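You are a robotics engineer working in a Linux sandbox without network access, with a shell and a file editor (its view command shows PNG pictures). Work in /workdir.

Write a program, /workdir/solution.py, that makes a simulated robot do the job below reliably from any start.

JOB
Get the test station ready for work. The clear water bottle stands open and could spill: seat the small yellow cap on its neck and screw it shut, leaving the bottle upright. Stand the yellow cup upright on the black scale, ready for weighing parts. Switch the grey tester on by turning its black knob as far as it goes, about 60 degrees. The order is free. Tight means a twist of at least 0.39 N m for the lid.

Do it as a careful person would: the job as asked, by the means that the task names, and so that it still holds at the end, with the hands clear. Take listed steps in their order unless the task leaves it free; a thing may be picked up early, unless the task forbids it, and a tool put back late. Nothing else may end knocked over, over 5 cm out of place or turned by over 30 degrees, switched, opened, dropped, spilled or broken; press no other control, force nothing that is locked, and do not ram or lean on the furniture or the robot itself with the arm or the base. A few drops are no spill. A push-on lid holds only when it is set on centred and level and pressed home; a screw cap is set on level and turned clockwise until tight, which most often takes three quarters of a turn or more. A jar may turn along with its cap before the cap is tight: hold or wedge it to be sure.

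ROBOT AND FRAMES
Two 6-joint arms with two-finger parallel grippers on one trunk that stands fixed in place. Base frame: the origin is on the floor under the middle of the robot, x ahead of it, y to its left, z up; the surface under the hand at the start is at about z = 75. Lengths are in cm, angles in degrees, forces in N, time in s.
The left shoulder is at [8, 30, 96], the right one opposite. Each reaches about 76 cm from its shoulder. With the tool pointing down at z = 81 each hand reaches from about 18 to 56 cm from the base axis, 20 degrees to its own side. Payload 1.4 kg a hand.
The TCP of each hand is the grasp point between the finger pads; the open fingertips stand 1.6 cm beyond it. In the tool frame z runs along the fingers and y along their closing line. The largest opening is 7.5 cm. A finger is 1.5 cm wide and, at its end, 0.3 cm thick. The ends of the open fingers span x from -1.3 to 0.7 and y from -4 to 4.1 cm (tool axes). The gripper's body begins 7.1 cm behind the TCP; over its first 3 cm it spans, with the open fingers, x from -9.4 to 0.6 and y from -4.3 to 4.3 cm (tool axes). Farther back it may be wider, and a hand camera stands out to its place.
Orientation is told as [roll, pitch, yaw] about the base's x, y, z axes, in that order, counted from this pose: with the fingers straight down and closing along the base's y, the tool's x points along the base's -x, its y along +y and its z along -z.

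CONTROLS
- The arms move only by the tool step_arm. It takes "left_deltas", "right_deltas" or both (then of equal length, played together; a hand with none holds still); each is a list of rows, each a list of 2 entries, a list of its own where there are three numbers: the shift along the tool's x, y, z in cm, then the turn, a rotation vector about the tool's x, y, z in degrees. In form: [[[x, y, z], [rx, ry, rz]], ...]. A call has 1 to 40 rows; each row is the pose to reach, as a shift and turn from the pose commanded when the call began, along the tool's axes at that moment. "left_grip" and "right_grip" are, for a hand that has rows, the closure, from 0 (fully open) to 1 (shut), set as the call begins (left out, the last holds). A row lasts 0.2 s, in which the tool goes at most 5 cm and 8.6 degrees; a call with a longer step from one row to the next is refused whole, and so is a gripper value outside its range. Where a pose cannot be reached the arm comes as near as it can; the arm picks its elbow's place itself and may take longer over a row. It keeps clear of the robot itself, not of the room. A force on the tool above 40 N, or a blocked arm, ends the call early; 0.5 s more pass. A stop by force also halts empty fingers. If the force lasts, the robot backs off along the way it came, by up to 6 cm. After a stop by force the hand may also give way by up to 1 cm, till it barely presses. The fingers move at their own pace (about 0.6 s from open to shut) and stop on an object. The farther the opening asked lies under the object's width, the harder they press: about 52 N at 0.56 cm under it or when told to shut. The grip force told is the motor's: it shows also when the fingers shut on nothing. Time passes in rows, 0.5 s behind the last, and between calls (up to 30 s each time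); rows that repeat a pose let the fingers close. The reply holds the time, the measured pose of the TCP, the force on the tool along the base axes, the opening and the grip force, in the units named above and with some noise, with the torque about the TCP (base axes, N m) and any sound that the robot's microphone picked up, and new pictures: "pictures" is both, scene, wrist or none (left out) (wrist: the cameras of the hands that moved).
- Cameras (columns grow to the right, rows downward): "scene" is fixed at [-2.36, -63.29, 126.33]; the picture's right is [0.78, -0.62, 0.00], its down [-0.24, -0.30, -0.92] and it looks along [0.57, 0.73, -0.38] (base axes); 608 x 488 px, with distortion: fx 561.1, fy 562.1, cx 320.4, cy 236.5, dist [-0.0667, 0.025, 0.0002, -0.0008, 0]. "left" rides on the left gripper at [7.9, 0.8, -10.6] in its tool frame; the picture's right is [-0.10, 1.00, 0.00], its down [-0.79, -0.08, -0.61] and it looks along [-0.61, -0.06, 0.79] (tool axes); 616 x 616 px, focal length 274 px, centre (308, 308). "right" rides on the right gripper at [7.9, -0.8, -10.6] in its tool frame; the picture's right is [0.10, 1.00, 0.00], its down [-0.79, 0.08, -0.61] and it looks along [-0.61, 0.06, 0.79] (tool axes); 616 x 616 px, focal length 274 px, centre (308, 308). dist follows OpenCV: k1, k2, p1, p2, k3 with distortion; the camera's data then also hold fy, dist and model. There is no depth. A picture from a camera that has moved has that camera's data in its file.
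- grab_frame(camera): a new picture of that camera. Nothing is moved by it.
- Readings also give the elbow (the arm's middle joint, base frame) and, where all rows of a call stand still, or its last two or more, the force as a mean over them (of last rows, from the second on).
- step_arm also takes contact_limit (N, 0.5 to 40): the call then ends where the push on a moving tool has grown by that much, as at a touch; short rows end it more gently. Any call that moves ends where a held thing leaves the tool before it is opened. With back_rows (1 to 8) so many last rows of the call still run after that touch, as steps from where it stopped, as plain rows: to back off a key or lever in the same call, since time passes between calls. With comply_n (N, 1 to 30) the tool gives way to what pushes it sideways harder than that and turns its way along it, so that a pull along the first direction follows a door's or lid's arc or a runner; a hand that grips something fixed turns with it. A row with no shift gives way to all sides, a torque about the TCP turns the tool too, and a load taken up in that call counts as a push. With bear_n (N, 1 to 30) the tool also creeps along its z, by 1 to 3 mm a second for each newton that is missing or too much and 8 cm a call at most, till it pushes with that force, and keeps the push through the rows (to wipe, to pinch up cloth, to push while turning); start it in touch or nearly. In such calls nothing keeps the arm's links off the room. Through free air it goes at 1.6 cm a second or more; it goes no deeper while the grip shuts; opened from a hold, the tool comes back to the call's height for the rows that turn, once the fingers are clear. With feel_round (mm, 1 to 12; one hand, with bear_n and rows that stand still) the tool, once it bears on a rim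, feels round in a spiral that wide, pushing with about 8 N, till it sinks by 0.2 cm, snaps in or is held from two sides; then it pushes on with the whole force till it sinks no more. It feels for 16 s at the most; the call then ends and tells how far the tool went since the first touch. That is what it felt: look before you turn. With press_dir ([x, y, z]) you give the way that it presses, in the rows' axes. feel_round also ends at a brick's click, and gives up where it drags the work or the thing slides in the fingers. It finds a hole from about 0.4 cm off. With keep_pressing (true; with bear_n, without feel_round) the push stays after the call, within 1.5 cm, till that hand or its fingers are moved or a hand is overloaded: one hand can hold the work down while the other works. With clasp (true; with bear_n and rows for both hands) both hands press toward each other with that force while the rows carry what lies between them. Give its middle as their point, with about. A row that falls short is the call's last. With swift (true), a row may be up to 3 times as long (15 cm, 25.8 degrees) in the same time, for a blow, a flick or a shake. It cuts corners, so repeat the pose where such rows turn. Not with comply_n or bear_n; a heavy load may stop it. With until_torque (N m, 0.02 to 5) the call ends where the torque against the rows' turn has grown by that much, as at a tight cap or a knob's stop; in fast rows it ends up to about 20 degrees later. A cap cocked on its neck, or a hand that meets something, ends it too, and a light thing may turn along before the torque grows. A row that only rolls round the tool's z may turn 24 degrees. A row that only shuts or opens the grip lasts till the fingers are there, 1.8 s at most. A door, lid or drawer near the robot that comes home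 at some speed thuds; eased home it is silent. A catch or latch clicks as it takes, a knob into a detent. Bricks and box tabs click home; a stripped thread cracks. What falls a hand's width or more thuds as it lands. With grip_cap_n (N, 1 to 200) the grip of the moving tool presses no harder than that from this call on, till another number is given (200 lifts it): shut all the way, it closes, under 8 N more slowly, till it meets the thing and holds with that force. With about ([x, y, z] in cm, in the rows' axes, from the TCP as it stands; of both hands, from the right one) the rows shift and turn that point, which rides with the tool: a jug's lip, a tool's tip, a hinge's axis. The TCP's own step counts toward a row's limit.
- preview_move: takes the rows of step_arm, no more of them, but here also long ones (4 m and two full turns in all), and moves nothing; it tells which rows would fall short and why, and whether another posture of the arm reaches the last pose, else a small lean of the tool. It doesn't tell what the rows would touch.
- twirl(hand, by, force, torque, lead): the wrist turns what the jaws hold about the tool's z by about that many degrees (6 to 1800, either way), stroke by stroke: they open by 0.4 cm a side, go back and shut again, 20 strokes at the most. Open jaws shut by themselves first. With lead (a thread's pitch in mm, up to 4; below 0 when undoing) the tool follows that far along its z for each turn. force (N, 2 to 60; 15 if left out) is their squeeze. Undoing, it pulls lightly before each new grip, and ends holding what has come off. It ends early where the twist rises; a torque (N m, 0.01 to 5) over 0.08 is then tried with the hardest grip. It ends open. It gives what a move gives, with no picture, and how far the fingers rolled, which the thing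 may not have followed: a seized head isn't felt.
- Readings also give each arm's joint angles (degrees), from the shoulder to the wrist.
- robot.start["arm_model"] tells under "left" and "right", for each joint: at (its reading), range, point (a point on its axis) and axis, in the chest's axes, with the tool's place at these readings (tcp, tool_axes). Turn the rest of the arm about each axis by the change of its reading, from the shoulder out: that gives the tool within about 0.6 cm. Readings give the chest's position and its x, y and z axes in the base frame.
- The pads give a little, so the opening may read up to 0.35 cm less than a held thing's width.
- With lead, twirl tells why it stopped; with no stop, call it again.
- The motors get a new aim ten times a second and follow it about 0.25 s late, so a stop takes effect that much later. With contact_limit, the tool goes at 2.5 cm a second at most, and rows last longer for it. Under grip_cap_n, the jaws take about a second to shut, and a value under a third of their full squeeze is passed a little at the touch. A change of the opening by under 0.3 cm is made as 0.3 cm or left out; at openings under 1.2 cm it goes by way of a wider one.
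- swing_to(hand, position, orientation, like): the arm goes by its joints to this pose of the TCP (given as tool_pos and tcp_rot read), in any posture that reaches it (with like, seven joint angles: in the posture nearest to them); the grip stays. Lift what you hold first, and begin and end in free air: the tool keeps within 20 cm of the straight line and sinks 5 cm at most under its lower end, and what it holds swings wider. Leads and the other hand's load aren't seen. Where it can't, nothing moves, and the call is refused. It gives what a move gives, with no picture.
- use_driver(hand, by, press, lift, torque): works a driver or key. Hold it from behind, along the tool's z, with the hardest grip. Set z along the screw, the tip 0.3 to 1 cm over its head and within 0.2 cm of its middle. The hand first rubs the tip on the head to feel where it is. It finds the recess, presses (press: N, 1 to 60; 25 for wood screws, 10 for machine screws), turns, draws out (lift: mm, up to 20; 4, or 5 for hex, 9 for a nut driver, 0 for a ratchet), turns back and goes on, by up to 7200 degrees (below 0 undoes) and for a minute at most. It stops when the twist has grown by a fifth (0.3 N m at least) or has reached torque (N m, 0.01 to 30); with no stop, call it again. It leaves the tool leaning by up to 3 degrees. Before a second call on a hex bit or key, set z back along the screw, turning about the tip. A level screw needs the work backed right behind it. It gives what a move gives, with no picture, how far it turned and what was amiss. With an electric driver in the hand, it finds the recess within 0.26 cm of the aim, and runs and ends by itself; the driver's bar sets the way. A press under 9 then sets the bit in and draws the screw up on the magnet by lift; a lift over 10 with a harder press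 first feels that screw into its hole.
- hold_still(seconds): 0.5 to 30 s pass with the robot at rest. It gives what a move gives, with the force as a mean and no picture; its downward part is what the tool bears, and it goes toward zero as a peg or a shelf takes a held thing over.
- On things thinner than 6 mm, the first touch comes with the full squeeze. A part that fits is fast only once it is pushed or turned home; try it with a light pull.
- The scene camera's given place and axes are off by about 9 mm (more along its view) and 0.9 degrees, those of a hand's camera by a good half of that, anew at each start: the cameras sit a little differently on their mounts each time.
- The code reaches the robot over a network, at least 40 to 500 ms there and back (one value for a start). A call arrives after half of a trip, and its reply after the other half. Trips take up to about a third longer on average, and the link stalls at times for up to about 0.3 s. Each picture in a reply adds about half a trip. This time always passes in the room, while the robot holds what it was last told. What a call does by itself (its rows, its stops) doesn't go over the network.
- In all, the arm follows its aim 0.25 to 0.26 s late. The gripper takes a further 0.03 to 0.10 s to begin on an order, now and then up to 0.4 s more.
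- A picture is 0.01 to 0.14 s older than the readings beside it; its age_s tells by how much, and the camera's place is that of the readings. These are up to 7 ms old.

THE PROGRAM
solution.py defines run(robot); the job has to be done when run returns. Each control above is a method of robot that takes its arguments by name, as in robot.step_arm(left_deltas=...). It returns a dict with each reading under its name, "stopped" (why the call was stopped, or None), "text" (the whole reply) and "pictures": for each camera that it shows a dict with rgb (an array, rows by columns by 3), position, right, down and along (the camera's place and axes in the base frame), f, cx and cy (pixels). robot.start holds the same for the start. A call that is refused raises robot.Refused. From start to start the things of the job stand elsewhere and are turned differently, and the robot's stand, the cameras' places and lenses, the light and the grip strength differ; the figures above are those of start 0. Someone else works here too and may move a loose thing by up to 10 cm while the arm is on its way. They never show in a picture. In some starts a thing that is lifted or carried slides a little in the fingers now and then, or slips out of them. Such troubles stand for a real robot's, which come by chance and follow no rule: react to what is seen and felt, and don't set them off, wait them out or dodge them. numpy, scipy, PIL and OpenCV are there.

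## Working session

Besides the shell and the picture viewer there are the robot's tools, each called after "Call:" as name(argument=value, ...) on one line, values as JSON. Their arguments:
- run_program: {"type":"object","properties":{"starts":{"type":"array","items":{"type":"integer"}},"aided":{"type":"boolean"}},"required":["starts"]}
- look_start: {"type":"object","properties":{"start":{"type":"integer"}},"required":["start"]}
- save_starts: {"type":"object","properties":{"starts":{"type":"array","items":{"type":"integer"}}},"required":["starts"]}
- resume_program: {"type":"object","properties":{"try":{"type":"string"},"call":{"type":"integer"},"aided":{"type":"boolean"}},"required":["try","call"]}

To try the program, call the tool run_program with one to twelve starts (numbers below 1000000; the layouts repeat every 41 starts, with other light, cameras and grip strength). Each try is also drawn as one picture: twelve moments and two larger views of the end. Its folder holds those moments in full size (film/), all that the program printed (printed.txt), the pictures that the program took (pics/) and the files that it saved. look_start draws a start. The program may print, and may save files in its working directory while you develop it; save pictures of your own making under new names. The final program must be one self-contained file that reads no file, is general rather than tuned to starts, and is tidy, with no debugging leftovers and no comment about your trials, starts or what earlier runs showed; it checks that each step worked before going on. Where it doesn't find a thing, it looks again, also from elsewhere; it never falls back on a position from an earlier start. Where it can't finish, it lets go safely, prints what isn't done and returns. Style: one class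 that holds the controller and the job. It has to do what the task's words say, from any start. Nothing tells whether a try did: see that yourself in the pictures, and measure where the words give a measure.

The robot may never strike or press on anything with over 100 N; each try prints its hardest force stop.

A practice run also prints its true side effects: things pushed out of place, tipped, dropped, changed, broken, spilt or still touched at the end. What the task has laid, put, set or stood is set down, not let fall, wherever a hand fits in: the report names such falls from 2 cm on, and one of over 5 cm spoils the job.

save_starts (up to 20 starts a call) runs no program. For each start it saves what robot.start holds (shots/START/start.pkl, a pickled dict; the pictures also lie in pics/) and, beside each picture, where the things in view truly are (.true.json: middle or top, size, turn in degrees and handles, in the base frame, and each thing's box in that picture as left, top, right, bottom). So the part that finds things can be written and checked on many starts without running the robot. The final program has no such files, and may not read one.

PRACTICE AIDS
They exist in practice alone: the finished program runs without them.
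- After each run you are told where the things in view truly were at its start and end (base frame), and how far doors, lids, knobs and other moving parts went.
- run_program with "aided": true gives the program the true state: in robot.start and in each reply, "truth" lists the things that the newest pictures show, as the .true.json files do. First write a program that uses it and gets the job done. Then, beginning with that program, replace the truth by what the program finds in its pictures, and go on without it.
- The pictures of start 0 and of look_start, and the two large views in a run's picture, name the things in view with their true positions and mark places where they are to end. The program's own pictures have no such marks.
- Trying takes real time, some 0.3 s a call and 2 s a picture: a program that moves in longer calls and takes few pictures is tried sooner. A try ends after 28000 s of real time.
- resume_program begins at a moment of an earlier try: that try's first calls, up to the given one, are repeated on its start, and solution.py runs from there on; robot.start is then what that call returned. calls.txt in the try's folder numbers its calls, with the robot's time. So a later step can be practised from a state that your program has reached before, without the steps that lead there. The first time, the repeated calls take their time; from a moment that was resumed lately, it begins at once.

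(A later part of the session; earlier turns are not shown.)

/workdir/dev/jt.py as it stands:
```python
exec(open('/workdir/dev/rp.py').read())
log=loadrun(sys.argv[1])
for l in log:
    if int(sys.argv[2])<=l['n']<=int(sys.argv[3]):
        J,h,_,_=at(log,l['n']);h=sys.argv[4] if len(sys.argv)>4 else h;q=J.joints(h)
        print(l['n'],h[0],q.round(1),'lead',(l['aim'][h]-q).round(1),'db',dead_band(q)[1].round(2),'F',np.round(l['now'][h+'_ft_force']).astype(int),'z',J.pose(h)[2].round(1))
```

```bash
cd /workdir; cat src/e_steps.py
```

```text
    # Taking and putting down

    def hand_with(self, name):
        return next((hand for hand in SIDE if self.held[hand] == name), None)

    def best_heading(self, hand, name, grasp, feet, first=0, **options):
        """For each foot, the cost and the heading of the best way in to a thing there, from its first stop on."""
        feet = np.reshape(feet, (-1, 1, 3))
        radial = bearing(feet - arm_base(hand))
        headings = radial + np.arange(-90, 91, 3.0 if name == "cap" else 6.0)
        least = {name: None, "moved " + name: None, "scale": -1.0 if self.held[hand] else 0.3, "bottle": 0.4}
        stops = way_in(name, placed(grasp, feet, headings))[..., first:, :]
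        cost = self.risk(hand, stops, least, gap=GRIPS[name][0], **options).mean(-1) + ((headings - radial) / 60) ** 2
        return cost.min(1), headings[np.arange(len(feet)), cost.argmin(1)]

    def come_in(self, hand, name, grasp, heading):
        """Brings the open fingers round a thing, looking at it from each stop of the way."""
        self.grip(hand, GRIPS[name][0])
        for k, go in enumerate((self.travel, self.reach)):
            go(hand, way_in(name, placed(grasp, self.foot(name), heading))[k])
            if name == "bottle":
                # From so low only the label shows, so the hand above keeps an eye on the neck.
                self.look(hand)
                self.sight(OTHER[hand], "neck")
            else:
                self.sight(hand, name)
        self.way_out[hand] = [self.pose(hand)]
        self.reach(hand, placed(grasp, self.foot(name), heading))

    def take(self, hand, name, grasp, heading):
        self.come_in(hand, name, grasp, heading)
        self.grasp[hand], self.held[hand] = grasp_of(self.pose(hand), self.foot(name)), name
        self.squeeze(hand)

    def squeeze(self, hand):
        """Shuts the fingers on the thing to hold; on the neck only once the cap is felt there."""
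        name = self.held[hand]
        _, thinnest, widest, force = GRIPS[name]
        for gap in (2.6, 0.0) if name == "neck" else (0.0,):
            self.grip(hand, gap, force)
            if not thinnest < self.gap(hand) < widest:
                if name == "neck":
                    self.cap_seated = False
                    self.forget("cap", self.foot("neck"))
                raise RuntimeError(f"the fingers have missed the {name}")

    def lift(self, hand):
        self.way_out[hand], self.lifted[hand] = [], True
        self.move(hand, shifted(self.pose(hand), 4.2 * UP), 0.5)
        self.check_grasp(hand)

    def let_go(self, hand):
        name, self.held[hand], self.lifted[hand] = self.held[hand], None, False
        self.grip(hand, GRIPS[name][0])
        self.way_out[hand] = [way_in(name, self.pose(hand))[1]]
        self.withdraw(hand)

    def put_down(self, hand, spots, extra=0.0):
        """Sets the held thing on the best of these spots, each with its extra cost."""
        name = self.held[hand]
        for _ in range(2):
            cost, headings = self.best_heading(hand, name, self.grasp[hand], spots, first=1)
            spot, heading = chosen(zip(cost + extra, spots, headings), f"the {name} can't be set down as it is held")
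            self.travel(hand, placed(self.grasp[hand], spot + 2.4 * UP, heading), 1.2)
            self.check_grasp(hand)
        down = placed(self.grasp[hand], spot, heading)
        self.reach(hand, shifted(down, 0.8 * UP), within=0.25)
        self.move(hand, shifted(down, -0.8 * UP), 0.2, free=False)
        self.state, self.doubt = self.afresh(name, spot, 0.0, spot[2] - TABLE)
        self.let_go(hand)
        self.sight(hand, name)

    # The tester

    def push_poses(self, end, angles, higher=0.2):
        """Poses by which the shut fingertips push the knob's upper (1) or lower (-1) end clockwise."""
        corner = 0.7 * abs(facing(angles[..., 0], angles[..., 1], angles[..., 2])[..., None, :, 0])
        points = (PUSH_WAY[:, :3] + corner * [-1, 1, 0]) * [1, end, 1] + (KNOB_HEIGHT + end * 0.95 + higher) * UP
        tips = np.outer(PUSH_WAY[:, 3] + FINGERTIP[2], UP)
        return posed(self.point("tester", points), (angles + [self.heading("tester"), 0, 0])[..., None, :], tips)

    def push_plans(self):
        """The fingers push with their edge, coming from the front, or with their end, coming from the side."""
        around = block(np.arange(-20, 21, 5.0), np.arange(-15, 21, 5.0), np.arange(-20, 21, 10.0))
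        for hand, end, (usual, extra) in itertools.product(SIDE, (-1, 1), (((22, 65, 85), 0.0), ((68, 62, -85), 3.0))):
            angles = (around + usual) * [-end, 1, -end]
            cost = self.risk(hand, self.push_poses(end, angles), {"tester": 0.1}, gap=0.0, other=()).mean(-1)
            cost += extra + (norm(around) / 20) ** 2
            yield cost.min(), hand, end, angles[cost.argmin()]

    def knob_view(self, hand, near):
        """A pose at or close to the given one from which the camera has the knob's face before it."""
        knob = self.point("tester", KNOB_HEIGHT * UP)
        angles = block(np.arange(-50, 51, 10.0) + self.heading("tester"), (45, 55, 65), np.arange(-90, 91, 30.0))
        poses = np.vstack([near] + [posed(knob, angles, (2.0, 0.0, far)) for far in (7.0, 11.0)])
        sight = unit(knob - self.camera(hand, self.solve(hand, poses))["place"]) @ about(2, self.heading("tester"))
        cost = self.risk(hand, poses) + np.sqrt(span(change(near, poses))) + 100 * np.maximum(0.75 - sight[:, 0], 0)
        return poses[cost.argmin()]

    def knob_angle(self, hand):
        """How far the knob's white pointer stands from OFF in the last picture."""
        angles = np.arange(-20.0, 81.0)
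        stripe = block((-1.72,), (-0.18, 0.0, 0.18), np.linspace(0.4, 1.05, 6))
        tail = block((-1.72,), (-0.12, 0.0, 0.12), np.linspace(-1.1, 0.1, 6))
        middles = block((0.0,), *[np.linspace(-0.24, 0.24, 9)] * 2) + KNOB_HEIGHT * UP
        points = np.vstack([stripe, tail]) @ flip(about(0, angles - 30)) + middles[:, None, None]
        pixels = project(self.view[hand], self.point("tester", points))
        level = sample(self.view[hand]["grey"], pixels).reshape(len(middles), len(angles), 6, 6).mean(-1)
        score = level[..., 1] - level[..., [0, 2]].min(-1) / 2 - level[..., 3:].mean(-1) / 2
        score = (score * in_sight(self.view[hand], pixels).all(-1)).max(0)
        return angles[score.argmax()] if score.max() > 15 else np.nan

    def knob_is_on(self, hand, near):
        """The knob is seen at its stop, or nearly there after its detent has clicked."""
        self.travel(hand, self.knob_view(hand, near))
        self.sight(hand, "tester")
        return self.knob_angle(hand) > (48 if self.clicks else 56)

    def push_knob(self, hand, end, angles, higher, force):
        for k, go in enumerate((self.travel, self.reach)):
            go(hand, self.push_poses(end, angles, higher)[k])
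            self.look(hand)
        clear, _, start, touch, done, back = self.push_poses(end, angles, higher)
        self.way_out[hand] = [clear, back]
        self.reach(hand, start)
        self.move(hand, touch, 0.3, free=False)
        self.press(hand, np.linspace(touch, done, 12), force * unit((done - touch)[:3]), rise=12)
        self.withdraw(hand)

    def switch_on(self):
        self.find("bottle", "tester")
        hand, end, angles = chosen(self.push_plans(), "no arm reaches the knob")
        self.park(OTHER[hand])
        self.grip(hand, 0.0, 20.0)
        pushes = list(PUSHES)
        while not self.knob_is_on(hand, self.push_poses(end, angles)[0]):
            if not pushes:
                raise RuntimeError("the knob does not go to its stop")
            self.push_knob(hand, end, angles, *pushes.pop(0))

    # The cup

    def cup_on_pan(self):
        return norm(self.foot("cup") - self.point("scale", PAN_MIDDLE)) < 4.8 and self.foot("cup")[2] > TABLE + 1

    def pan_spots(self, hand):
        """Places on the pan from its middle toward the arm, with what each costs."""
        middle, short = self.point("scale", PAN_MIDDLE), np.arange(0, 4.6, 0.5)
        return middle + np.outer(short, unit((arm_base(hand) - middle) * [1, 1, 0])), 2.0 * short + 6.0 * np.maximum(short - 3, 0) ** 2

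    def cup_plans(self):
        for hand, side, pitch in itertools.product(SIDE, (-1, 1), (25, 35, 45, 55, 62, 68, 74, 78)):
            grasp, (spots, extra) = rim_grasp(side, pitch), self.pan_spots(hand)
            cost, heading = self.best_heading(hand, "cup", grasp, self.foot("cup"), other=())
            extra += self.best_heading(hand, "cup", grasp, spots, first=1, other=())[0]
            yield cost[0] + extra.min() + ((pitch - 35) / 25) ** 2, hand, grasp, heading[0]

    def weigh_cup(self):
        self.find("bottle", "scale", "cup")
        hand = self.hand_with("cup")
        if not hand:
            if self.cup_on_pan():
                return
            hand, grasp, heading = chosen(self.cup_plans(), "no arm can take the cup to the scale")
            self.park(OTHER[hand])
            self.take(hand, "cup", grasp, heading)
            self.lift(hand)
        self.put_down(hand, *self.pan_spots(hand))
        if not self.cup_on_pan():
            raise RuntimeError("the cup does not stand on the pan")

    def confirm_cup(self):
        if not self.hand_with("cup"):
            self.search("cup")
        self.weigh_cup()

    # The bottle

    def holds(self, hand):
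        """Costs and headings, the best first, at which a hand can hold the bottle."""
        turns = np.arange(-72, 73, 6.0)
        headings = bearing(self.foot("bottle") - arm_base(hand)) + turns
        poses = way_in("bottle", placed(BOTTLE_GRASP, self.foot("bottle"), headings))
        least = {"bottle": None, "moved bottle": None, "cap": None}
        cost = self.risk(hand, poses, least, gap=MAX_GAP, other=()).mean(-1) + (turns / 40) ** 2
        return [(cost[k], headings[k]) for k in np.argsort(cost) if np.isfinite(cost[k])]

    def twist_plans(self, hand, pitch):
        """Headings for the hand that holds the bottle, and the first and last one of this hand's strokes."""
        headings = bearing(self.foot("bottle") - arm_base(hand)) + np.arange(100, -101, -5.0)
        poses = way_in("neck", placed(neck_grasp(pitch), self.foot("bottle"), headings))
        for extra, hold in self.holds(OTHER[hand])[:7:2]:
            other = self.solve(OTHER[hand], placed(BOTTLE_GRASP, self.foot("bottle"), hold)), MAX_GAP
            least = {"bottle": None, "moved bottle": None, "cap": None}
            cost = self.risk(hand, poses, least, gap=GRIPS["neck"][0], other=other).mean(-1)
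            cost += extra + ((pitch - 42) / 8) ** 2
            yield min((cost[i:i + n].mean() + (15 - n) ** 2 / 8, hand, pitch, hold, headings[i], headings[i + n - 1])
                      for n in range(7, 15) for i in range(len(headings) - n))

    def cap_plans(self):
        """Where the bottle stands close to the cap, the hand may lean away from it."""
        for hand, pitch in itertools.product(SIDE, CAP_PITCHES):
            twist = min(self.twist_plans(hand, pitch), default=[np.inf])[0]
            for lean in (0, -5, 5, -10, 10):
                grasp = leaned(shifted(cap_grasp(pitch), 0.035 * abs(lean) * UP), [lean, 0, 0])
                cost, heading = self.best_heading(hand, "cap", grasp, self.foot("cap"), other=())
                yield cost[0] + twist + (lean / 3) ** 2, hand, grasp, heading[0]

    def fetch_cap(self):
        self.find("cap")
        hand, grasp, heading = chosen(self.cap_plans(), "no arm can take the cap to the bottle")
        self.park(OTHER[hand])
        self.take(hand, "cap", grasp, heading)
        closing = axes_of(self.grasp[hand])[:, 1]
        self.grasp[hand] = leaned(self.grasp[hand], np.degrees(np.cross(closing, unit(closing * [1, 1, 0]))))
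        self.lift(hand)

    def on_neck(self, hand, heading, lift=0.0):
        """The poses with these headings in which the hand holds the cap that far above its seat."""
        height = CAP_SEATED * (self.held[hand] == "cap") + lift
        return placed(self.grasp[hand], self.foot("neck") + height * UP, heading)

    def neck_gap(self, hand):
        return cap_gap(self.frame(hand, self.photograph(hand)), self.foot("neck"))

    def check_seat(self, hand):
        self.cap_seated = bool(self.neck_gap(hand) < SEATED_GAP)
        self.lifted[hand] = not self.cap_seated
        return self.cap_seated

    def seat_cap(self, hand, first, last):
        """Hooks the cap's dipped edge behind the neck, levels it so that it sinks on, and starts the thread."""
        self.way_out[hand] = [self.on_neck(hand, first, 4.0)]
        for _ in range(4):
            for lift in (4.0, 1.8):
                self.reach(hand, self.on_neck(hand, first, lift))
                self.sight(hand, "neck")
                self.check_grasp(hand, anew=False)
            over, *way = (
                placed(leaned(self.grasp[hand], [0, -dip, 0]),
                       self.foot("neck") + about(2, first) @ [ahead, 0, CAP_SEATED + lift], first)
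                for ahead, lift, dip in SEAT_WAY)
            self.reach(hand, over, 0.3)
            self.move(hand, way[0], 0.25, free=False)
            self.press(hand, np.vstack([np.linspace(a, b, 10)[1:] for a, b in zip(way, way[1:])]), -1.0 * UP, rise=4)
            if self.check_seat(hand):
                self.stroke(hand, first, last, until_torque=0.45)
                if self.check_seat(hand):
                    return
                self.stroke(hand, self.pose(hand)[3], first)
        raise RuntimeError("the cap does not sink on the neck")

    def stroke(self, hand, first, last, **options):
        """Turns the cap between two headings, bearing down on it lightly."""
        headings = np.linspace(first, last, int(abs(last - first) / 5) + 2)
        return self.press(hand, self.on_neck(hand, headings), -2.0 * UP, rise=1, **options)

    def twist(self, hand):
        """The twist between cap and bottle, as both arms feel it."""
        return (self.now[hand + "_torque"][2] - self.now[OTHER[hand] + "_torque"][2]) / 2

    def turn_cap(self, hand, first, last):
        """Makes one stroke, in small steps once the cap resists, and tells whether the twist got well over what is asked."""
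        if not self.stroke(hand, first, last, until_torque=0.35) and self.twist(hand) < 0.3:
            return False
        twists = []
        for heading in np.arange(self.pose(hand)[3], last - 4, -3.0)[:12]:
            self.stroke(hand, heading, heading - 3)
            twists.append(self.twist(hand))
            if twists[-1] > TIGHT or len(twists) > 3 and np.mean(twists[-4:]) > TIGHT - 0.16:
                self.move(hand, self.on_neck(hand, self.pose(hand)[3] + 1, -0.2), free=False)
                return True
        return False

    def tighten(self, hand, pitch, first, last):
        """Takes a deep hold of the cap and turns it, again and again, till it is both felt and seen to be home."""
        self.held[hand], self.grasp[hand] = "neck", neck_grasp(pitch)
        for _ in range(12):
            self.grip(hand, GRIPS["neck"][0])
            self.doubt[SLOT["neck"][:2], SLOT["neck"][:2]] += 0.3 ** 2
            self.study(hand, self.photograph(hand), ["neck"])
            self.follow(hand, self.on_neck(hand, np.linspace(self.pose(hand)[3], first, 11)))
            self.study(hand, self.photograph(hand), ["neck"])
            self.reach(hand, self.on_neck(hand, first), within=0.3)
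            self.squeeze(hand)
            if self.turn_cap(hand, first, last) and self.neck_gap(hand) < HOME_GAP:
                return
        raise RuntimeError("the cap does not get tight")

    def close_bottle(self):
        self.find("bottle")
        if not self.cap_seated and not self.hand_with("cap"):
            self.fetch_cap()
        hand = self.hand_with("cap")
        choices = [(hand, self.grasp[hand][4])] if hand else itertools.product(SIDE, CAP_PITCHES)
        plans = (plan for choice in choices for plan in self.twist_plans(*choice))
        hand, pitch, hold, first, last = chosen(plans, "the bottle is not within reach of both arms")
        self.park(OTHER[hand])
        self.travel(hand, way_in("neck", placed(neck_grasp(pitch), self.foot("bottle"), first))[0])
        self.known["neck"] = self.known["bottle"]
        self.sight(hand, "neck")
        self.take(OTHER[hand], "bottle", BOTTLE_GRASP, hold)
        self.state, self.doubt = self.afresh("neck", self.foot("bottle"), 0.0, 0.0)
        if self.cap_seated:
            self.come_in(hand, "neck", neck_grasp(pitch), first)
        else:
            self.seat_cap(hand, first, last)
        self.tighten(hand, pitch, first, last)
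        self.let_go(hand)
        self.let_go(OTHER[hand])
        self.sight(hand, "neck")

    # The whole job

    def free_hands(self, keep=None):
        """Takes the hands out of tight places and sets down or lets go of all but the thing to keep."""
        for hand in sorted(SIDE, key=lambda h: self.held[h] == "bottle"):
            if self.held[hand] and not self.lifted[hand]:
                self.let_go(hand)
            self.withdraw(hand)
        for hand, name in self.held.items():
            if name:
                self.check_grasp(hand)
                if name != keep:
                    self.put_down(hand, self.foot(name)[None])

    def attempt(self, step, *arguments):
        try:
            step(*arguments)
        except (RuntimeError, self.robot.Refused) as trouble:
            print(f"Trouble: {trouble}.")
            return False
        return True

    def achieve(self, name, step):
        """Tries a step a few times, each time with nothing in the hands but the step's own thing."""
        return any(self.attempt(self.free_hands, name) and self.attempt(step) for _ in range(4))

    def work(self):
        self.attempt(self.survey)
        for name in THINGS:
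            self.attempt(self.find, name)
        steps = (("tester", self.switch_on), ("cup", self.weigh_cup), ("cap", self.close_bottle))
        done = {name: self.achieve(name, step) for name, step in steps}
        done.update((name, self.achieve(name, step)) for name, step in steps[::2] if not done[name])
        done["cup"] = self.achieve("cup", self.confirm_cup)
        self.attempt(self.free_hands)
        for hand in SIDE:
            self.attempt(self.park, hand)
        lacks = {"tester": "the tester is not on", "cup": "the cup is not on the scale", "cap": "the bottle is not shut"}
        lacks = [lack for name, lack in lacks.items() if not done[name]]
        print("Not done: " + "; ".join(lacks) + "." if lacks else "The test station is ready.")


def run(robot):
    Job(robot).work()
```

```bash
cd /workdir; ls; ls runs 2>/dev/null | tail -5; cat dev/hooks.py; cat dev/sum.sh dev/brief.sh; cat build.sh
```

```text
build.sh
dev
pics
runs
shots
solution.py
src
start0
036_start260
036_start262
036_start275
036_start279
036_start280


# ---- development hooks ----
import pickle as _pk, time as _tm, traceback as _tb
np.set_printoptions(precision=2, suppress=True, linewidth=250)
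_LOG = []
_NAMES = {'cap': 'lid', 'cup': 'plastic cup', 'bottle': 'water bottle', 'neck': 'water bottle', 'tester': 'tester power knob', 'scale': 'bench scale'}
_N = [0]
def say(*a):
    with open('log.txt', 'a') as f: print(' '.join(str(x) for x in a).replace('  ', ' ').replace('[ ', '['), file=f)
def _truth(J, n):
    for t in J.now.get('truth') or []:
        if t['name'] == _NAMES[n]: return t
def _wrap(name, after=None, before=None):
    f = getattr(Job, name)
    def g(self, *a, **k):
        if before: before(self, a, k)
        t = _tm.process_time()
        try: r = f(self, *a, **k)
        except RuntimeError as e:
            if not getattr(e, 'told', 0): say('!!', name, e); e.told = 1
            raise
        if after: after(self, a, k, r, _tm.process_time() - t)
        return r
    g.__name__ = name; setattr(Job, name, g)
def _cmd(J, a, k, r, t):
    h = a[0]; n = J.now
    if 'pictures' in k: _events(J)
    _LOG.append(dict(n=_N[0], hand=h, now={x: v for x, v in n.items() if x != 'pictures'}, pics={c: p['rgb'] for c, p in (n.get('pictures') or {}).items()}, aim=dict(J.aim), state=J.state.copy(), doubt=J.doubt.copy(), held=dict(J.held), grasp=dict(J.grasp), mount=dict(J.mount), known=dict(J.known)))
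    extra = [l for l in n["text"].split("\n") if l and not l.startswith(("head pan", "stops so far", 'left_', 'right_', 'chest', 'time_s', 'left joints', 'right joints', 'pict', 'truth'))]
    if extra: say('   TEXT', _N[0], extra)
    if h + '_grip' in k: say(_N[0], f"{n['time_s']:.0f}s grip", h[0], round((1 - k[h + '_grip']) * 7.5, 1), '->', n[h + '_finger_gap'], n[h + '_gripper_force'])
def _fol(J, a, k, r, t):
    h = a[0]; n = J.now; p = J.pose(h); a = (h, [pose_of(*J.tool(h, a[1][-1])[:2])], len(a[1]))
    say(_N[0], f"{n['time_s']:.0f}s go", h[0], p.round(1), 'miss', change(a[1][-1], p)[:3], change(a[1][-1], p)[3:].round(1), 'F', np.round(n[h + '_ft_force']).astype(int), 'Tz', n[h + '_torque'][2], n[OTHER[h] + '_torque'][2], 'gap', n[h + '_finger_gap'], r or '', *[l for l in n['text'].split('\n') if l.startswith('heard')])
_FUSE = []
def _fuse(J, a, k, r, t): _FUSE.append(f"{a[1]}:{a[2]['support'].min():.1f}:{r[0]:.0f}")
def _study(J, a, k, r, t):
    out = []
    for n in r:
        tr = _truth(J, n)
        out.append(n + (str((J.foot(n) - tr.get('pivot', tr['centre']))[:2]) if tr else str(J.foot(n)[:2].round(1))))
    say(_N[0], '  look', a[0][0], *out, '|', *_FUSE); _FUSE.clear()
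    for n in ('cap', 'cup', 'bottle', 'tester'):
        tr = _truth(J, n)
        if tr and (n in J.held.values() or n == 'cap' and J.cap_seated or n == 'tester' and tr['now']) and n in _WATCH: say('      true', n, tr.get('centre'), tr.get('yaw'), tr.get('tilt'), tr.get('now', ''))
_WATCH = ('cap', 'cup', 'bottle')
_wrap('command', _cmd); _wrap('drive', _fol); _wrap('fuse', _fuse); _wrap('study', _study)
for _n in dir(Job):
    if _n in ('neck_gap', 'knob_angle', 'route', 'turn_cap') or _n.startswith(('judge', 'measure')):
        _wrap(_n, lambda J, a, k, r, t, _n=_n: say(_N[0], '  ' + _n, f'{t:.1f}s', len(r) if _n == 'route' else r, (_truth(J, 'tester') or {}).get('now', '') if _n == 'knob_angle' else ''))
    if _n in ('switch_on', 'weigh_cup', 'close_bottle', 'search', 'take', 'put_down', 'let_go', 'push_knob', 'fetch_cap', 'tighten', 'seat_cap', 'right_cup', 'turn_cap_over'):
        _wrap(_n, None, lambda J, a, k, _n=_n: say('==', _n, *[x for x in a[:4] if np.ndim(x) < 2]))
def _chk(J, a, k, r, t):
    h = a[0]
    if not isinstance(r, dict): return say(_N[0], '  grasp', r)
    g = J.grasp[h]; n = J.held[h]; c = np.array([0, 0, {'cap': .65, 'cup': 5, 'bottle': 10.6}[n]]); tr = _truth(J, n); tcp, ax, _ = J.tool(h)
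    say(_N[0], '  grasp', n, 'sup', r['support'], r['shown'], 'centre', r['foot'] + r['axes'] @ c, 'was', (c - g[:3]) @ axes_of(g), 'true', (np.array(tr['centre']) - tcp) @ ax if tr else '', 'turn', rotvec(r['axes'] @ axes_of(g)).round(1))
_wrap('check_grasp', _chk)
_chosen = chosen
def chosen(plans, c):
    plans = list(plans); say('  plan', c[:30], round(min([p[0] for p in plans] + [np.inf]), 1), end := ''); r = _chosen(plans, c); say('      ', *[np.round(x, 1) if not isinstance(x, str) else x for x in r]); return r
_LAST = {}
def _events(J):
    for t in J.now.get('truth') or []:
        n = {'lid': 'cap', 'plastic cup': 'cup', 'water bottle': 'bottle'}.get(t['name'])
        if n:
            c = np.array(t['centre'])
            if n in _LAST and n not in J.held.values() and not _LAST[n][2] and norm(c - _LAST[n][0]) > 0.8: say('EVENT', n, 'moved', _LAST[n][0], '->', c, 'tilt', t.get('tilt'), 'calls', _LAST[n][1], _N[0])
            _LAST[n] = c, _N[0], n in J.held.values()
    for n in J.held.values():
        if n in _LAST: _LAST[n] = _LAST[n][:2] + (True,)
class _Robot:
    def __init__(s, r): s.r = r; s.start = r.start; s.Refused = r.Refused
    def __getattr__(s, n):
        def f(**k):
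            _N[0] += 1
            return getattr(s.r, n)(**k)
        return f
_run = run
def run(robot):
    _LOG.append(dict(n=0, now={x: v for x, v in robot.start.items() if x != 'pictures'}, pics={c: p['rgb'] for c, p in robot.start['pictures'].items()}))
    try: _run(_Robot(robot))
    except Exception: say(_tb.format_exc()); print(_tb.format_exc()[-600:])
    finally:
        say('cpu', round(_tm.process_time()), 'calls', _N[0])
        for l in _LOG: l['pics'] = {c: cv2.imencode('.png', p)[1] for c, p in l['pics'].items()} if False else {c: None for c in l['pics']}
        _pk.dump(_LOG, open('log.pkl', 'wb'))
#!/bin/sh
# sum.sh RUNPREFIX : one line per try
for d in runs/$1_start*; do echo "$(basename $d) $(grep -c '== push_knob' $d/log.txt)push gaps $(grep neck_gap $d/log.txt | awk '{printf "%.2f ",$4}') turns $(grep -c turn_cap $d/log.txt) nograsp $(grep -c 'grasp None' $d/log.txt) $(grep '!!\|EVENT\|TEXT.*reach' $d/log.txt | cut -c1-90 | tr '\n' ';') $(tail -1 $d/log.txt)"; done
#!/bin/sh
# brief.sh run from to : compact log
awk -v a=$2 -v b=$3 '{if ($1+0>0) n=$1+0} n>=a && n<=b' runs/$1/log.txt | grep -v "head pan\|  route\| look .* |$" | sed 's/ |.*//; s/miss \(\[[^]]*\]\) \[[^]]*\]/\1/; s/  */ /g' | cut -c1-${4:-170}
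#!/bin/sh
cd /workdir
cat src/[a-z]_*.py > dev/prog.py
if [ "$1" = final ]; then cp dev/prog.py solution.py; else cat dev/prog.py dev/hooks.py > solution.py; fi
python3 -m pyflakes dev/prog.py 2>/dev/null; python3 -c "import ast;ast.parse(open('solution.py').read())"; wc -l dev/prog.py
```

```bash
cd /workdir; cat runs/036_start280/printed.txt; grep -n "Refused\|swing\|TEXT\|!!" runs/036_start280/log.txt | cut -c1-250 | head; grep -n swing runs/036_start280/calls.txt | head; grep -n -i "refus" runs/036_start280/calls.txt | head
```

```text
Trouble: it found no way there; nothing moved.
The test station is ready.
45:  TEXT 37 ['heard: click']
```

```bash
cd /workdir; cat runs/036_start275/printed.txt | cut -c1-200; grep -n "TEXT\|!!\|==" runs/036_start275/log.txt | cut -c1-220 | head -40
```

```text
Trouble: the cap does not sink on the neck.
Trouble: it found no way there; nothing moved.
Trouble: the cap does not sink on the neck.
The test station is ready.
27:== switch_on
35:== push_knob left 1 [-22. 65. -85.] 0.2
42:  TEXT 34 ['heard: click']
48:== weigh_cup
53:== take right cup [-0.08 3.45 9.59 0.  55.13 -5.73] 29.66932172350109
68:== put_down right [0.  1.  2.  3.  4.  5.  6.  8.5 14. 22.5]
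86:== let_go right
90:== close_bottle
91:== fetch_cap
97:== take left cap [-0.65 0.  1.78 0.  42.  0. ] -27.873532656160716
119:== take right bottle [0. 0. 11. 0. 85. 0.] 109.59333436159575
137:== seat_cap left -40.46357103560653 -105.46357103560652
149:  TEXT 94 ["left hand out of reach, approached as far as the arm can: row 4 (row 4: the arm would meet the robot's body; short by 0.4 cm and 1.0 degrees)"]
151:  TEXT 96 ["left hand out of reach, approached as far as the arm can: row 1 (row 1: the arm would meet the robot's body; short by 1.1 cm and 2.0 degrees)"]
166:  TEXT 105 ["left hand out of reach, approached as far as the arm can: row 4 (row 4: the arm would meet the robot's body; short by 0.5 cm and 1.0 degrees)"]
168:  TEXT 107 ["left hand out of reach, approached as far as the arm can: row 1 (row 1: the arm would meet the robot's body; short by 1.0 cm and 2.0 degrees)"]
185:  TEXT 118 ["left hand out of reach, approached as far as the arm can: row 1 (row 1: the arm would meet the robot's body; short by 0.4 cm and 2.0 degrees)"]
187:  TEXT 120 ["left hand out of reach, approached as far as the arm can: row 2 (row 2: the arm would meet the robot's body; short by 0.4 cm and 1.0 degrees)"]
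189:  TEXT 122 ["left hand out of reach, approached as far as the arm can: row 2 (row 2: the arm would meet the robot's body; short by 0.3 cm and 1.0 degrees)"]
191:  TEXT 124 ["left hand out of reach, approached as far as the arm can: row 1 (row 1: the arm would meet the robot's body; short by 0.3 cm and 1.0 degrees)"]
193:  TEXT 126 ["left hand out of reach, approached as far as the arm can: row 1 (row 1: the arm would meet the robot's body; short by 1.2 cm and 2.0 degrees)"]
211:  TEXT 138 ["left hand out of reach, approached as far as the arm can: row 14 (row 14: the arm would meet the robot's body; short by 0.3 cm and 2.0 degrees)"]
213:  TEXT 140 ["left hand out of reach, approached as far as the arm can: row 1 (row 1: the arm would meet the robot's body; short by 0.7 cm and 4.0 degrees)"]
216:!! seat_cap the cap does not sink on the neck
218:== let_go right
224:== close_bottle
232:== take right bottle [0. 0. 11. 0. 85. 0.] 109.5274802848305
247:== seat_cap left -40.16672090449639 -105.16672090449639
260:  TEXT 165 ["left hand out of reach, approached as far as the arm can: row 5 (row 5: the arm would meet the robot's body; short by 0.4 cm and 1.0 degrees)"]
262:  TEXT 167 ["left hand out of reach, approached as far as the arm can: row 1 (row 1: the arm would meet the robot's body; short by 0.9 cm and 2.0 degrees)"]
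277:  TEXT 176 ["left hand out of reach, approached as far as the arm can: row 3 (row 3: the arm would meet the robot's body; short by 0.4 cm and 0.0 degrees)"]
279:  TEXT 178 ["left hand out of reach, approached as far as the arm can: row 1 (row 1: the arm would meet the robot's body; short by 1.1 cm and 1.0 degrees)"]
295:== let_go right
301:== close_bottle
309:== take right bottle [0. 0. 11. 0. 85. 0.] 109.5385096032497
324:== seat_cap left -39.98171020289785 -104.98171020289786
337:  TEXT 211 ["left hand out of reach, approached as far as the arm can: row 2 (row 2: the arm would meet the robot's body; short by 0.5 cm and 2.0 degrees)"]
339:  TEXT 213 ["left hand out of reach, approached as far as the arm can: row 1 (row 1: the arm would meet the robot's body; short by 0.6 cm and 1.0 degrees)"]
341:  TEXT 215 ["left hand out of reach, approached as far as the arm can: row 1 (row 1: the arm would meet the robot's body; short by 0.6 cm and 1.0 degrees)"]
343:  TEXT 217 ["left hand out of reach, approached as far as the arm can: row 1 (row 1: the arm would meet the robot's body; short by 0.3 cm and 0.0 degrees)"]
```

```bash
cd /workdir; grep -n -i "swing\|refus" runs/036_start280/calls.txt | head -5;  head -3 runs/036_start280/calls.txt; dev/brief.sh 036_start280 20 75 200 | head -70
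```

```text
1 2.2 s step_arm
2 4.5 s step_arm
3 8.1 s step_arm
20 46s go r [47.1 -15.1 102.9 7.7 25. -0.4] [0.07 -0.05 -0.08] F [-8 -3 -5] Tz 0.09 0.05 gap 7.49 
22 49s go r [30. -15.9 103.9 10.4 14.9 0.4] [-0. 0.07 -0.1 ] F [3 0 1] Tz 0.03 0.04 gap 7.49 
23 look r cup[0.22 -0.29]
23 look r scale[79.4 -12. ]
23 look r cap[-0.04 0.05] cup[0.1 -0.04] scale[79.1 -11.9] bottle[0.04 -0.04] tester[0.04 0.14]
23 look r scale[79.1 -11.9] cap[-0.04 0.06] tester[0.03 0.15]
23 look r scale[79.1 -11.9] cap[-0.04 0.06] cup[0.11 -0.05] bottle[0.05 -0.06]
24 57s go r [30.1 -37.9 103.9 -14.6 24.7 0.3] [0.06 0.1 -0.09] F [-2 2 -3] Tz -0.08 0.08 gap 7.49 
== switch_on
 plan no arm reaches the knob 5.5 
 left 1 [-22. 65. -85.]
25 62s grip l 0.0 -> 0.0 0.1
26 70s go l [70.5 13.1 83.4 -21.7 65.3 -85. ] [0.03 -0.04 0. ] F [-2 1 2] Tz -0.02 -0.03 gap 0.0 
27 look l tester[0.08 0. ]
27 knob_angle 0.1s 2.0 0.0
== push_knob left 1 [-22. 65. -85.] 0.2
28 look l tester[0.08 0.01]
29 74s go l [73.8 11.8 81.4 -21.9 64.6 -84.8] [-0.08 0.13 -0.28] F [-7 2 3] Tz -0.04 -0.04 gap 0.0 
30 76s go l [73.9 11.7 81.5 -21.9 65. -85.4] [0. -0.01 -0.1 ] F [-6 2 2] Tz -0.06 -0.02 gap 0.0 
31 77s go l [73.8 11.6 81.5 -22.5 65.1 -85.4] [-0.08 -0.07 -0.04] F [-5 2 2] Tz 0.04 -0.03 gap 0.0 
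32 78s go l [73.9 11.6 81.6 -22.2 65.3 -85.1] [0.05 -0.04 0.03] F [-4 1 1] Tz -0.03 -0.06 gap 0.0 
33 look l tester[0.07 0.01]
34 81s go l [75.9 11. 80.6 -21.8 65.3 -84.9] [-0.03 0. -0.2 ] F [-9 2 4] Tz -0.02 0.0 gap 0.0 
35 82s go l [75.9 10.9 80.8 -22.2 65.4 -85.2] [0.06 -0.05 0.12] F [-3 1 2] Tz -0.03 -0.05 gap 0.0 
36 84s go l [76.1 9.8 80.8 -21.5 64.9 -85. ] [0.17 0.25 -0.04] F [-10 3 3] Tz -0.09 -0.06 gap 0.0 
 TEXT 37 ['heard: click']
37 87s go l [76.1 7.8 81.4 -20.9 65.5 -84.3] [2.27 5.44 -0.12] F [-3 10 3] Tz -0.03 -0.02 gap 0.0 heard: click
38 89s go l [74. 9.9 81.3 -21.5 65. -84.9] [-0.04 0.01 0.01] F [10 -2 -4] Tz 0.12 -0.07 gap 0.0 
39 92s go l [70.5 12.9 83.3 -21.7 65.1 -85.2] [0. -0.08 -0.07] F [6 -1 -3] Tz 0.09 -0.07 gap 0.0 
40 look l tester[0.06 0.04]
40 knob_angle 0.1s 58.0 60.0
== weigh_cup
 plan no arm can take the cup to the 14.4 
 right [0.1 -3.5 10.4 0. 78. 4.8] 18.2
41 101s go l [30.1 38. 104.1 14.6 25.3 -0.3] [0.06 -0.01 0.12] F [0 -1 -2] Tz 0.04 -0.02 gap 0.0 
== take right cup [0.06 -3.52 10.39 0. 78.04 4.8 ] 18.19587537875104
42 102s grip r 4.5 -> 4.51 0.1
43 106s go r [47.3 -24.7 93.2 17.9 59.7 4.8] [-0.11 -0.02 -0.16] F [-1 0 2] Tz 0.01 0.06 gap 4.51 
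44 look r scale[79.2 -11.9] tester[0.1 0.16] cup[0.2 -0.05]
45 112s go r [48.4 -24.4 88.7 18.5 77.5 4.9] [-0.1 -0.05 -0.21] F [1 1 3] Tz -0.01 0.03 gap 4.51 
46 114s go r [48.4 -24.4 88.8 18. 78.1 4.8] [-0.05 -0.05 -0.15] F [1 0 -2] Tz 0.04 0.03 gap 4.51 
47 115s go r [48.4 -24.4 88.9 18. 78.5 4.6] [0.01 -0.02 0. ] F [1 0 -1] Tz 0.0 0.08 gap 4.51 
48 look r cup[0.2 -0.05]
49 118s go r [48.5 -24.4 85.3 18.1 78. 4.9] [0.01 -0. -0.1 ] F [-2 -1 3] Tz 0.06 0.03 gap 4.51 
50 122s grip r 0.0 -> 0.51 24.2
51 124s go r [48.5 -24.3 89.3 18.2 77.5 5. ] [-0.14 -0.04 -0.33] F [-1 1 -4] Tz 0.03 0.01 gap 0.48 
 true cup [47.4, -21.1, 83.7] -161.0 1 
52 grasp cup sup [0.84] [0.62] centre [5.21 2.78 1.17] was [5.2 2.67 1.19] true [5.76 2.92 1.22] turn [0.2 -0.2 -1.2]
== put_down right [0. 1. 2. 3. 4. 5. 6. 8.5 14. 22.5]
 plan the cup can't be set down as i 16.5 
 [77.7 -12.7 76.8] 1.6
53 133s go r [77.7 -15.8 88.9 1.7 77.6 4.5] [0.07 -0.04 -0.37] F [-10 -3 2] Tz 0.07 0.03 gap 0.48 
 true cup [77.1, -13.0, 82.9] -178.0 2 
54 grasp cup sup [0.97] [0.6] centre [5.64 2.76 1.43] was [5.62 2.64 1.47] true [6.13 2.32 0.77] turn [0.4 -0.5 -1.4]
 plan the cup can't be set down as i 15.2 
 [77.7 -12.7 76.8] 1.6
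55 135s go r [77.2 -15.9 89. 1.4 77. 4.7] [-0.23 -0.13 -0.71] F [5 1 -4] Tz -0.01 0.08 gap 0.48 
 true cup [76.7, -13.1, 83.0] -178.0 2 
56 grasp cup sup [0.97] [0.6] centre [5.63 2.76 1.44] was [5.61 2.63 1.47] true [6.18 2.32 0.9 ] turn [1.1 -0.5 -1.2]
57 137s go r [77.4 -15.7 87.8 1.4 77.4 5. ] [-0.08 0.06 -0.31] F [-4 -1 4] Tz 0.0 0.05 gap 0.48 
58 138s go r [77.4 -15.8 88. 1.4 77.8 4.9] [-0. -0.07 -0.05] F [-3 -1 1] Tz 0.01 0.06 gap 0.48 
59 141s go r [77.6 -15.7 87.6 1.6 79.2 5.2] [0.18 0.11 1.1 ] F [-6 -1 3] Tz -0.05 0.03 gap 0.48 
== let_go right
60 142s grip r 4.5 -> 4.48 0.1
61 144s go r [77.6 -15.6 90.6 2. 79.4 5.3] [-0.03 0.06 -0.07] F [0 0 -3] Tz 0.03 0.06 gap 4.48 
62 look r cup[0.65 0.29]
== close_bottle
== fetch_cap
 plan no arm can take the cap to the 5.0 
 left [-0.7 0. 1.8 0. 42. 0. ] -13.9
```

```bash
cd /workdir; dev/brief.sh 036_start275 86 97 200; python3 dev/jt.py 036_start275 88 97 left
```

```text
86 197s go r [24.4 14.4 86. 109.8 85. -0.3] [0.13 0.03 0.03] F [-1 -3 2] Tz 0.07 -0.05 gap 7.5 
87 198s grip r 0.0 -> 5.82 38.3
== seat_cap left -40.46357103560653 -105.46357103560652
88 199s go l [23.6 14.8 101.5 -40.4 42.2 0. ] [-0.04 -0.05 0.08] F [2 0 2] Tz -0.05 -0.02 gap 3.08 
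89 look l neck[0.08 0.06]
 true cap [24.0, 14.5, 100.3] -103.0 1 
 true bottle [24.3, 14.4, 85.7] 91.0 0 
89 grasp cap sup [0.83] [0.57] centre [0.17 0.1 1.31] was [0.16 0.12 1.31] true [0.44 0.06 1.21] turn [-2.6 -0.1 0.3]
90 202s go l [23.7 14.8 99.1 -40.6 42. -1.2] [-0.01 -0.02 -0.11] F [0 -2 2] Tz -0.01 -0.06 gap 3.08 
91 look l neck[0.14 -0.06]
 true cap [24.0, 14.5, 97.9] -102.0 0 
 true bottle [24.3, 14.5, 85.7] 91.0 0 
91 grasp cap sup [0.87] [0.57] centre [0.18 0.04 1.32] was [0.19 0.04 1.32] true [0.44 -0.02 1.18] turn [-0.1 0.6 0.3]
92 208s go l [22.9 15.6 98.6 -40.5 50.7 -1.1] [-0.03 -0.04 0.04] F [0 -2 2] Tz 0.03 -0.09 gap 3.08 
 TEXT 94 ["left hand out of reach, approached as far as the arm can: row 4 (row 4: the arm would meet the robot's body; short by 0.4 cm and 1.0 degrees)"]
94 209s go l [22.9 15.6 98.5 -40.4 50.5 -1.1] [-0.03 -0.05 0.79] F [0 0 1] Tz -0.01 -0.02 gap 3.08 
 TEXT 96 ["left hand out of reach, approached as far as the arm can: row 1 (row 1: the arm would meet the robot's body; short by 1.1 cm and 2.0 degrees)"]
96 211s go l [22.9 15.6 98.5 -40.5 50.6 -1. ] [-0.78 0.62 1.36] F [0 0 0] Tz -0.02 -0.05 gap 3.08 
97 neck_gap 0.1s 1.2 
88 l [-38.5 -36.1 129.4  47.1  -2.4   3.4] lead [-0.1 -0.4  0.6 -0.6  0.3 -0.2] db 0.45 F [2 0 2] z 101.5
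89 l [-38.5 -36.2 129.4  47.1  -2.4   3.4] lead [-0.1 -0.4  0.6 -0.5  0.3 -0.2] db 0.45 F [3 0 3] z 101.4
90 l [-37.4 -36.7 135.1  42.1  -3.4   3. ] lead [ 0.2 -0.3  0.3 -0.2 -0.2 -0.4] db 0.45 F [ 0 -2  2] z 99.1
91 l [-37.4 -36.7 135.1  42.1  -3.4   3. ] lead [ 0.1 -0.3  0.2 -0.2 -0.2 -0.4] db 0.45 F [ 2 -2  2] z 99.0
92 l [-36.  -48.4 144.6  35.6  -4.8   3.4] lead [ 0.5 -1.6  1.6 -1.4 -0.5  0.3] db 0.45 F [ 0 -2  2] z 98.6
94 l [-36.2 -48.2 144.6  35.6  -4.6   3.3] lead [0. 0. 0. 0. 0. 0.] db 0.45 F [0 0 1] z 98.5
96 l [-36.1 -48.3 144.6  35.6  -4.7   3.4] lead [0. 0. 0. 0. 0. 0.] db 0.45 F [0 0 0] z 98.5
97 l [-36.1 -48.3 144.7  35.6  -4.7   3.4] lead [ 0.  0. -0.  0.  0.  0.] db 0.45 F [ 1 -1  1] z 98.5
```

```bash
cd /workdir; dev/brief.sh 036_start280 63 140 190 | grep -v "true \|^ *[0-9]* go" | head -80
```

```text
63 153s go r [30. -38. 104. -15. 25.2 0. ] [-0.03 -0.03 0.02] F [0 1 -2] Tz -0.06 0.03 gap 4.48 
== take left cap [-0.65 0. 1.78 0. 42. 0. ] -13.922756798850502
64 155s grip l 4.7 -> 4.67 0.1
65 159s go l [48.4 19.5 83.7 -14. 41.7 -0.1] [-0.09 0.06 -0.07] F [-3 2 0] Tz 0.03 0.0 gap 4.67 
66 look l scale[79.2 -11.9] cap[0.05 0.07] tester[0.15 0.2 ] cup[0.55 0.04]
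67 163s go l [49.3 19.2 79.8 -13.9 41.9 0.1] [-0.1 -0.02 0.01] F [-3 2 2] Tz -0.01 -0.05 gap 4.67 
68 look l cap[0.07 0.06] tester[0.16 0.17] cup[0.52 0. ]
69 166s go l [49.3 19.3 76.7 -13.8 42. 0.1] [-0.14 0.03 -0.04] F [-2 1 5] Tz 0.03 -0.05 gap 4.67 
70 167s go l [49.3 19.3 76.7 -13.8 42. 0.1] [-0.1 0.07 -0.06] F [-3 0 3] Tz 0.04 -0.05 gap 4.67 
71 169s grip l 0.0 -> 3.07 23.6
72 172s go l [49.4 19.3 80.8 -13.5 42.2 0.2] [0.02 0.05 -0.12] F [1 0 -3] Tz 0.03 -0.02 gap 3.07 
73 look l scale[79.2 -11.9]
 plan the bottle is not within reach 4.0 
 left 37.5 71.1 6.7 -58.3
74 178s go l [40.4 4.2 107.8 -4.8 37.5 -5.6] [-0.01 -0.04 -0.07] F [-1 1 -1] Tz -0.04 -0.04 gap 3.07 
75 180s go l [37.4 -5.9 105.6 2.1 39. -1.8] [-0. -0.06 -0.03] F [-2 6 -4] Tz -0.06 -0.03 gap 3.07 
76 181s go l [38.3 -6.9 101.3 6.5 37.4 -0. ] [0.02 0.04 -0.14] F [1 -2 2] Tz -0.07 -0.02 gap 3.07 
77 look l neck[0.16 -0.07]
== take right bottle [0. 0. 11. 0. 85. 0.] 71.13644728528413
78 183s grip r 7.5 -> 7.49 0.1
79 189s go r [35.1 -18.3 89.1 71.1 85.2 -0.2] [0.07 -0.07 0.05] F [-3 1 0] Tz -0.09 -0.06 gap 7.49 
80 look r
81 look l neck[0.16 -0.07]
82 194s go r [36.2 -14.9 86.7 71. 85.1 0. ] [0.06 -0.03 -0. ] F [-2 -1 4] Tz 0.05 -0.03 gap 7.49 
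83 look r
84 look l neck[0.16 -0.07]
85 200s go r [39. -6.9 86. 71.3 85.2 -0.3] [0.16 -0.01 -0.01] F [-1 -1 3] Tz 0.06 -0.05 gap 7.49 
86 202s go r [38.9 -6.8 86.1 71.6 85.3 -0.2] [0.01 0.05 0. ] F [-1 0 0] Tz 0.0 -0.03 gap 7.49 
87 203s grip r 0.0 -> 5.82 38.8
== seat_cap left 6.711043840875838 -58.28895615912416
88 204s go l [38.1 -6.9 101. 7.3 37.4 2.6] [-0.02 0.04 -0.37] F [-4 8 -4] Tz 0.05 -0.05 gap 3.07 
89 206s go l [38.1 -6.9 101.8 6.7 38.1 1.4] [-0.04 0.02 0.5 ] F [3 -4 3] Tz 0.0 -0.1 gap 3.07 
90 207s go l [38. -6.9 100.9 7.1 36.8 2.3] [-0.1 0.04 -0.51] F [-5 6 -3] Tz 0.03 -0.01 gap 3.07 
91 208s go l [38.1 -6.9 101.4 7.1 37.9 2.4] [-0.04 0.01 0.08] F [4 -5 2] Tz -0.05 -0.05 gap 3.07 
92 look l neck[0.3 -0.21]
93 212s go l [38.2 -7.1 99.3 6.3 43.6 -0.9] [0.02 0.04 0.15] F [2 -6 3] Tz -0.05 -0.07 gap 3.07 
94 213s go l [38.1 -7.2 99.2 6. 43.3 -1. ] [-0.08 -0.07 0.03] F [0 -1 1] Tz 0.05 -0.06 gap 3.07 
95 look l neck[0.3 -0.21]
98 220s go l [38.1 -6.9 101.8 6.8 38.7 1.6] [-0.08 0. 0.43] F [-4 6 -5] Tz 0.03 -0.03 gap 3.07 
== let_go right
99 221s grip r 7.5 -> 7.49 0.1
100 224s go r [35.9 -14.8 86.6 72.1 85.1 0.8] [-0.29 0.02 -0.16] F [1 2 -3] Tz -0.05 0.03 gap 7.49 
101 look l scale[0.2 0.09] tester[0.14 0.13] cup[0.35 0.07] bottle[0.26 -0.18]
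== close_bottle
 plan the bottle is not within reach 3.7 
 left 43.7 70.9 -48.3 -113.3
102 229s go r [30.4 -22.8 93.1 52.5 59.8 -0.6] [-0.09 0. -0.07] F [2 3 -3] Tz -0.05 0.03 gap 7.49 
103 233s go r [29.9 -38. 103.8 -15.7 24.8 -0.6] [-0.08 -0.05 -0.16] F [-2 2 -3] Tz 0.01 0.0 gap 7.49 
104 236s go l [38.5 -5.8 108.9 -10.3 42.1 -4.1] [-0.24 -0.06 0.67] F [4 -9 6] Tz 0.1 0.01 gap 3.07 
105 239s go l [38.4 -6.4 101.9 -47.9 44.1 0.7] [-0.12 0.09 0.47] F [0 -1 0] Tz 0.09 0.03 gap 3.07 
106 look l neck[0.32 -0.16]
== take right bottle [0. 0. 11. 0. 85. 0.] 70.93325627178922
107 241s grip r 7.5 -> 7.49 0.0
108 247s go r [35.2 -18.4 89.1 70.7 85.1 -0.2] [0.09 -0.05 0.01] F [-1 -1 2] Tz -0.01 0.04 gap 7.49 
109 look r bottle[0.29 -0.15]
110 look l neck[0.29 -0.15]
111 252s go r [36.3 -15. 86.7 70.9 85.2 -0.2] [0.09 -0.02 0.01] F [-1 -2 2] Tz 0.06 0.06 gap 7.49 
112 look r tester[0.13 0.14]
113 look l neck[0.27 -0.14]
114 258s go r [39.1 -7. 86.1 71. 85.4 -0.5] [0.15 -0.06 0.03] F [-2 -2 4] Tz 0.03 0.07 gap 7.49 
115 259s go r [39. -6.8 86. 71.4 85.2 -0.2] [-0.03 0.09 -0.01] F [-2 -1 0] Tz -0.03 0.03 gap 7.49 
116 261s grip r 0.0 -> 5.82 37.6
== seat_cap left -48.287463088654185 -113.28746308865419
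117 263s go l [38.2 -6.3 101.8 -48.2 44.1 -0.2] [-0.14 0.09 0.42] F [-2 2 -1] Tz 0.0 -0.02 gap 3.07 
118 264s go l [38.3 -6.3 101.6 -48.3 44.1 -0.3] [-0.04 0.06 0.11] F [0 0 2] Tz 0.0 0.02 gap 3.07 
119 265s go l [38.3 -6.3 101.3 -48.2 43.8 -0.2] [-0.04 0.05 -0.1 ] F [-1 1 1] Tz -0.03 0.0 gap 3.07 
120 look l neck[0.29 -0.1 ]
121 268s go l [38.5 -6.3 99.2 -48.2 43.8 -0.3] [0.03 -0.01 -0. ] F [-3 2 1] Tz 0.08 0.0 gap 3.07 
122 look l neck[0.3 -0.09]
123 274s go l [37.6 -5.5 98.6 -48. 53.6 -0.2] [-0.07 -0.04 0.08] F [3 -3 1] Tz 0.04 0.01 gap 3.07 
124 276s go l [37.7 -5.4 98. -48.4 53.8 -0.2] [0.06 0.02 0.24] F [0 -1 1] Tz 0.05 -0.01 gap 3.07 
125 282s go l [38.5 -6.6 97.5 -48.4 44.4 -0.6] [0.15 -0.41 0.56] F [4 -4 3] Tz -0.03 -0.04 gap 3.04 
126 neck_gap 0.1s 0.48 
127 286s go l [39.2 -6.3 97.3 -113.2 43.6 -0.1] [-0.01 -0.33 0.66] F [-9 4 -4] Tz 0.05 -0.02 gap 3.04 
128 neck_gap 0.1s 0.44 
== tighten left 43.695542879438484 -48.287463088654185 -113.28746308865419
129 288s grip l 4.5 -> 4.45 0.1
130 look l neck[0.27 -0.06]
131 292s go l [38.6 -6.3 96.7 -48. 44.2 0.5] [-0.04 0.07 0.41] F [4 -4 2] Tz -0.03 0.0 gap 4.45 
132 look l neck[0.28 -0.13]
```

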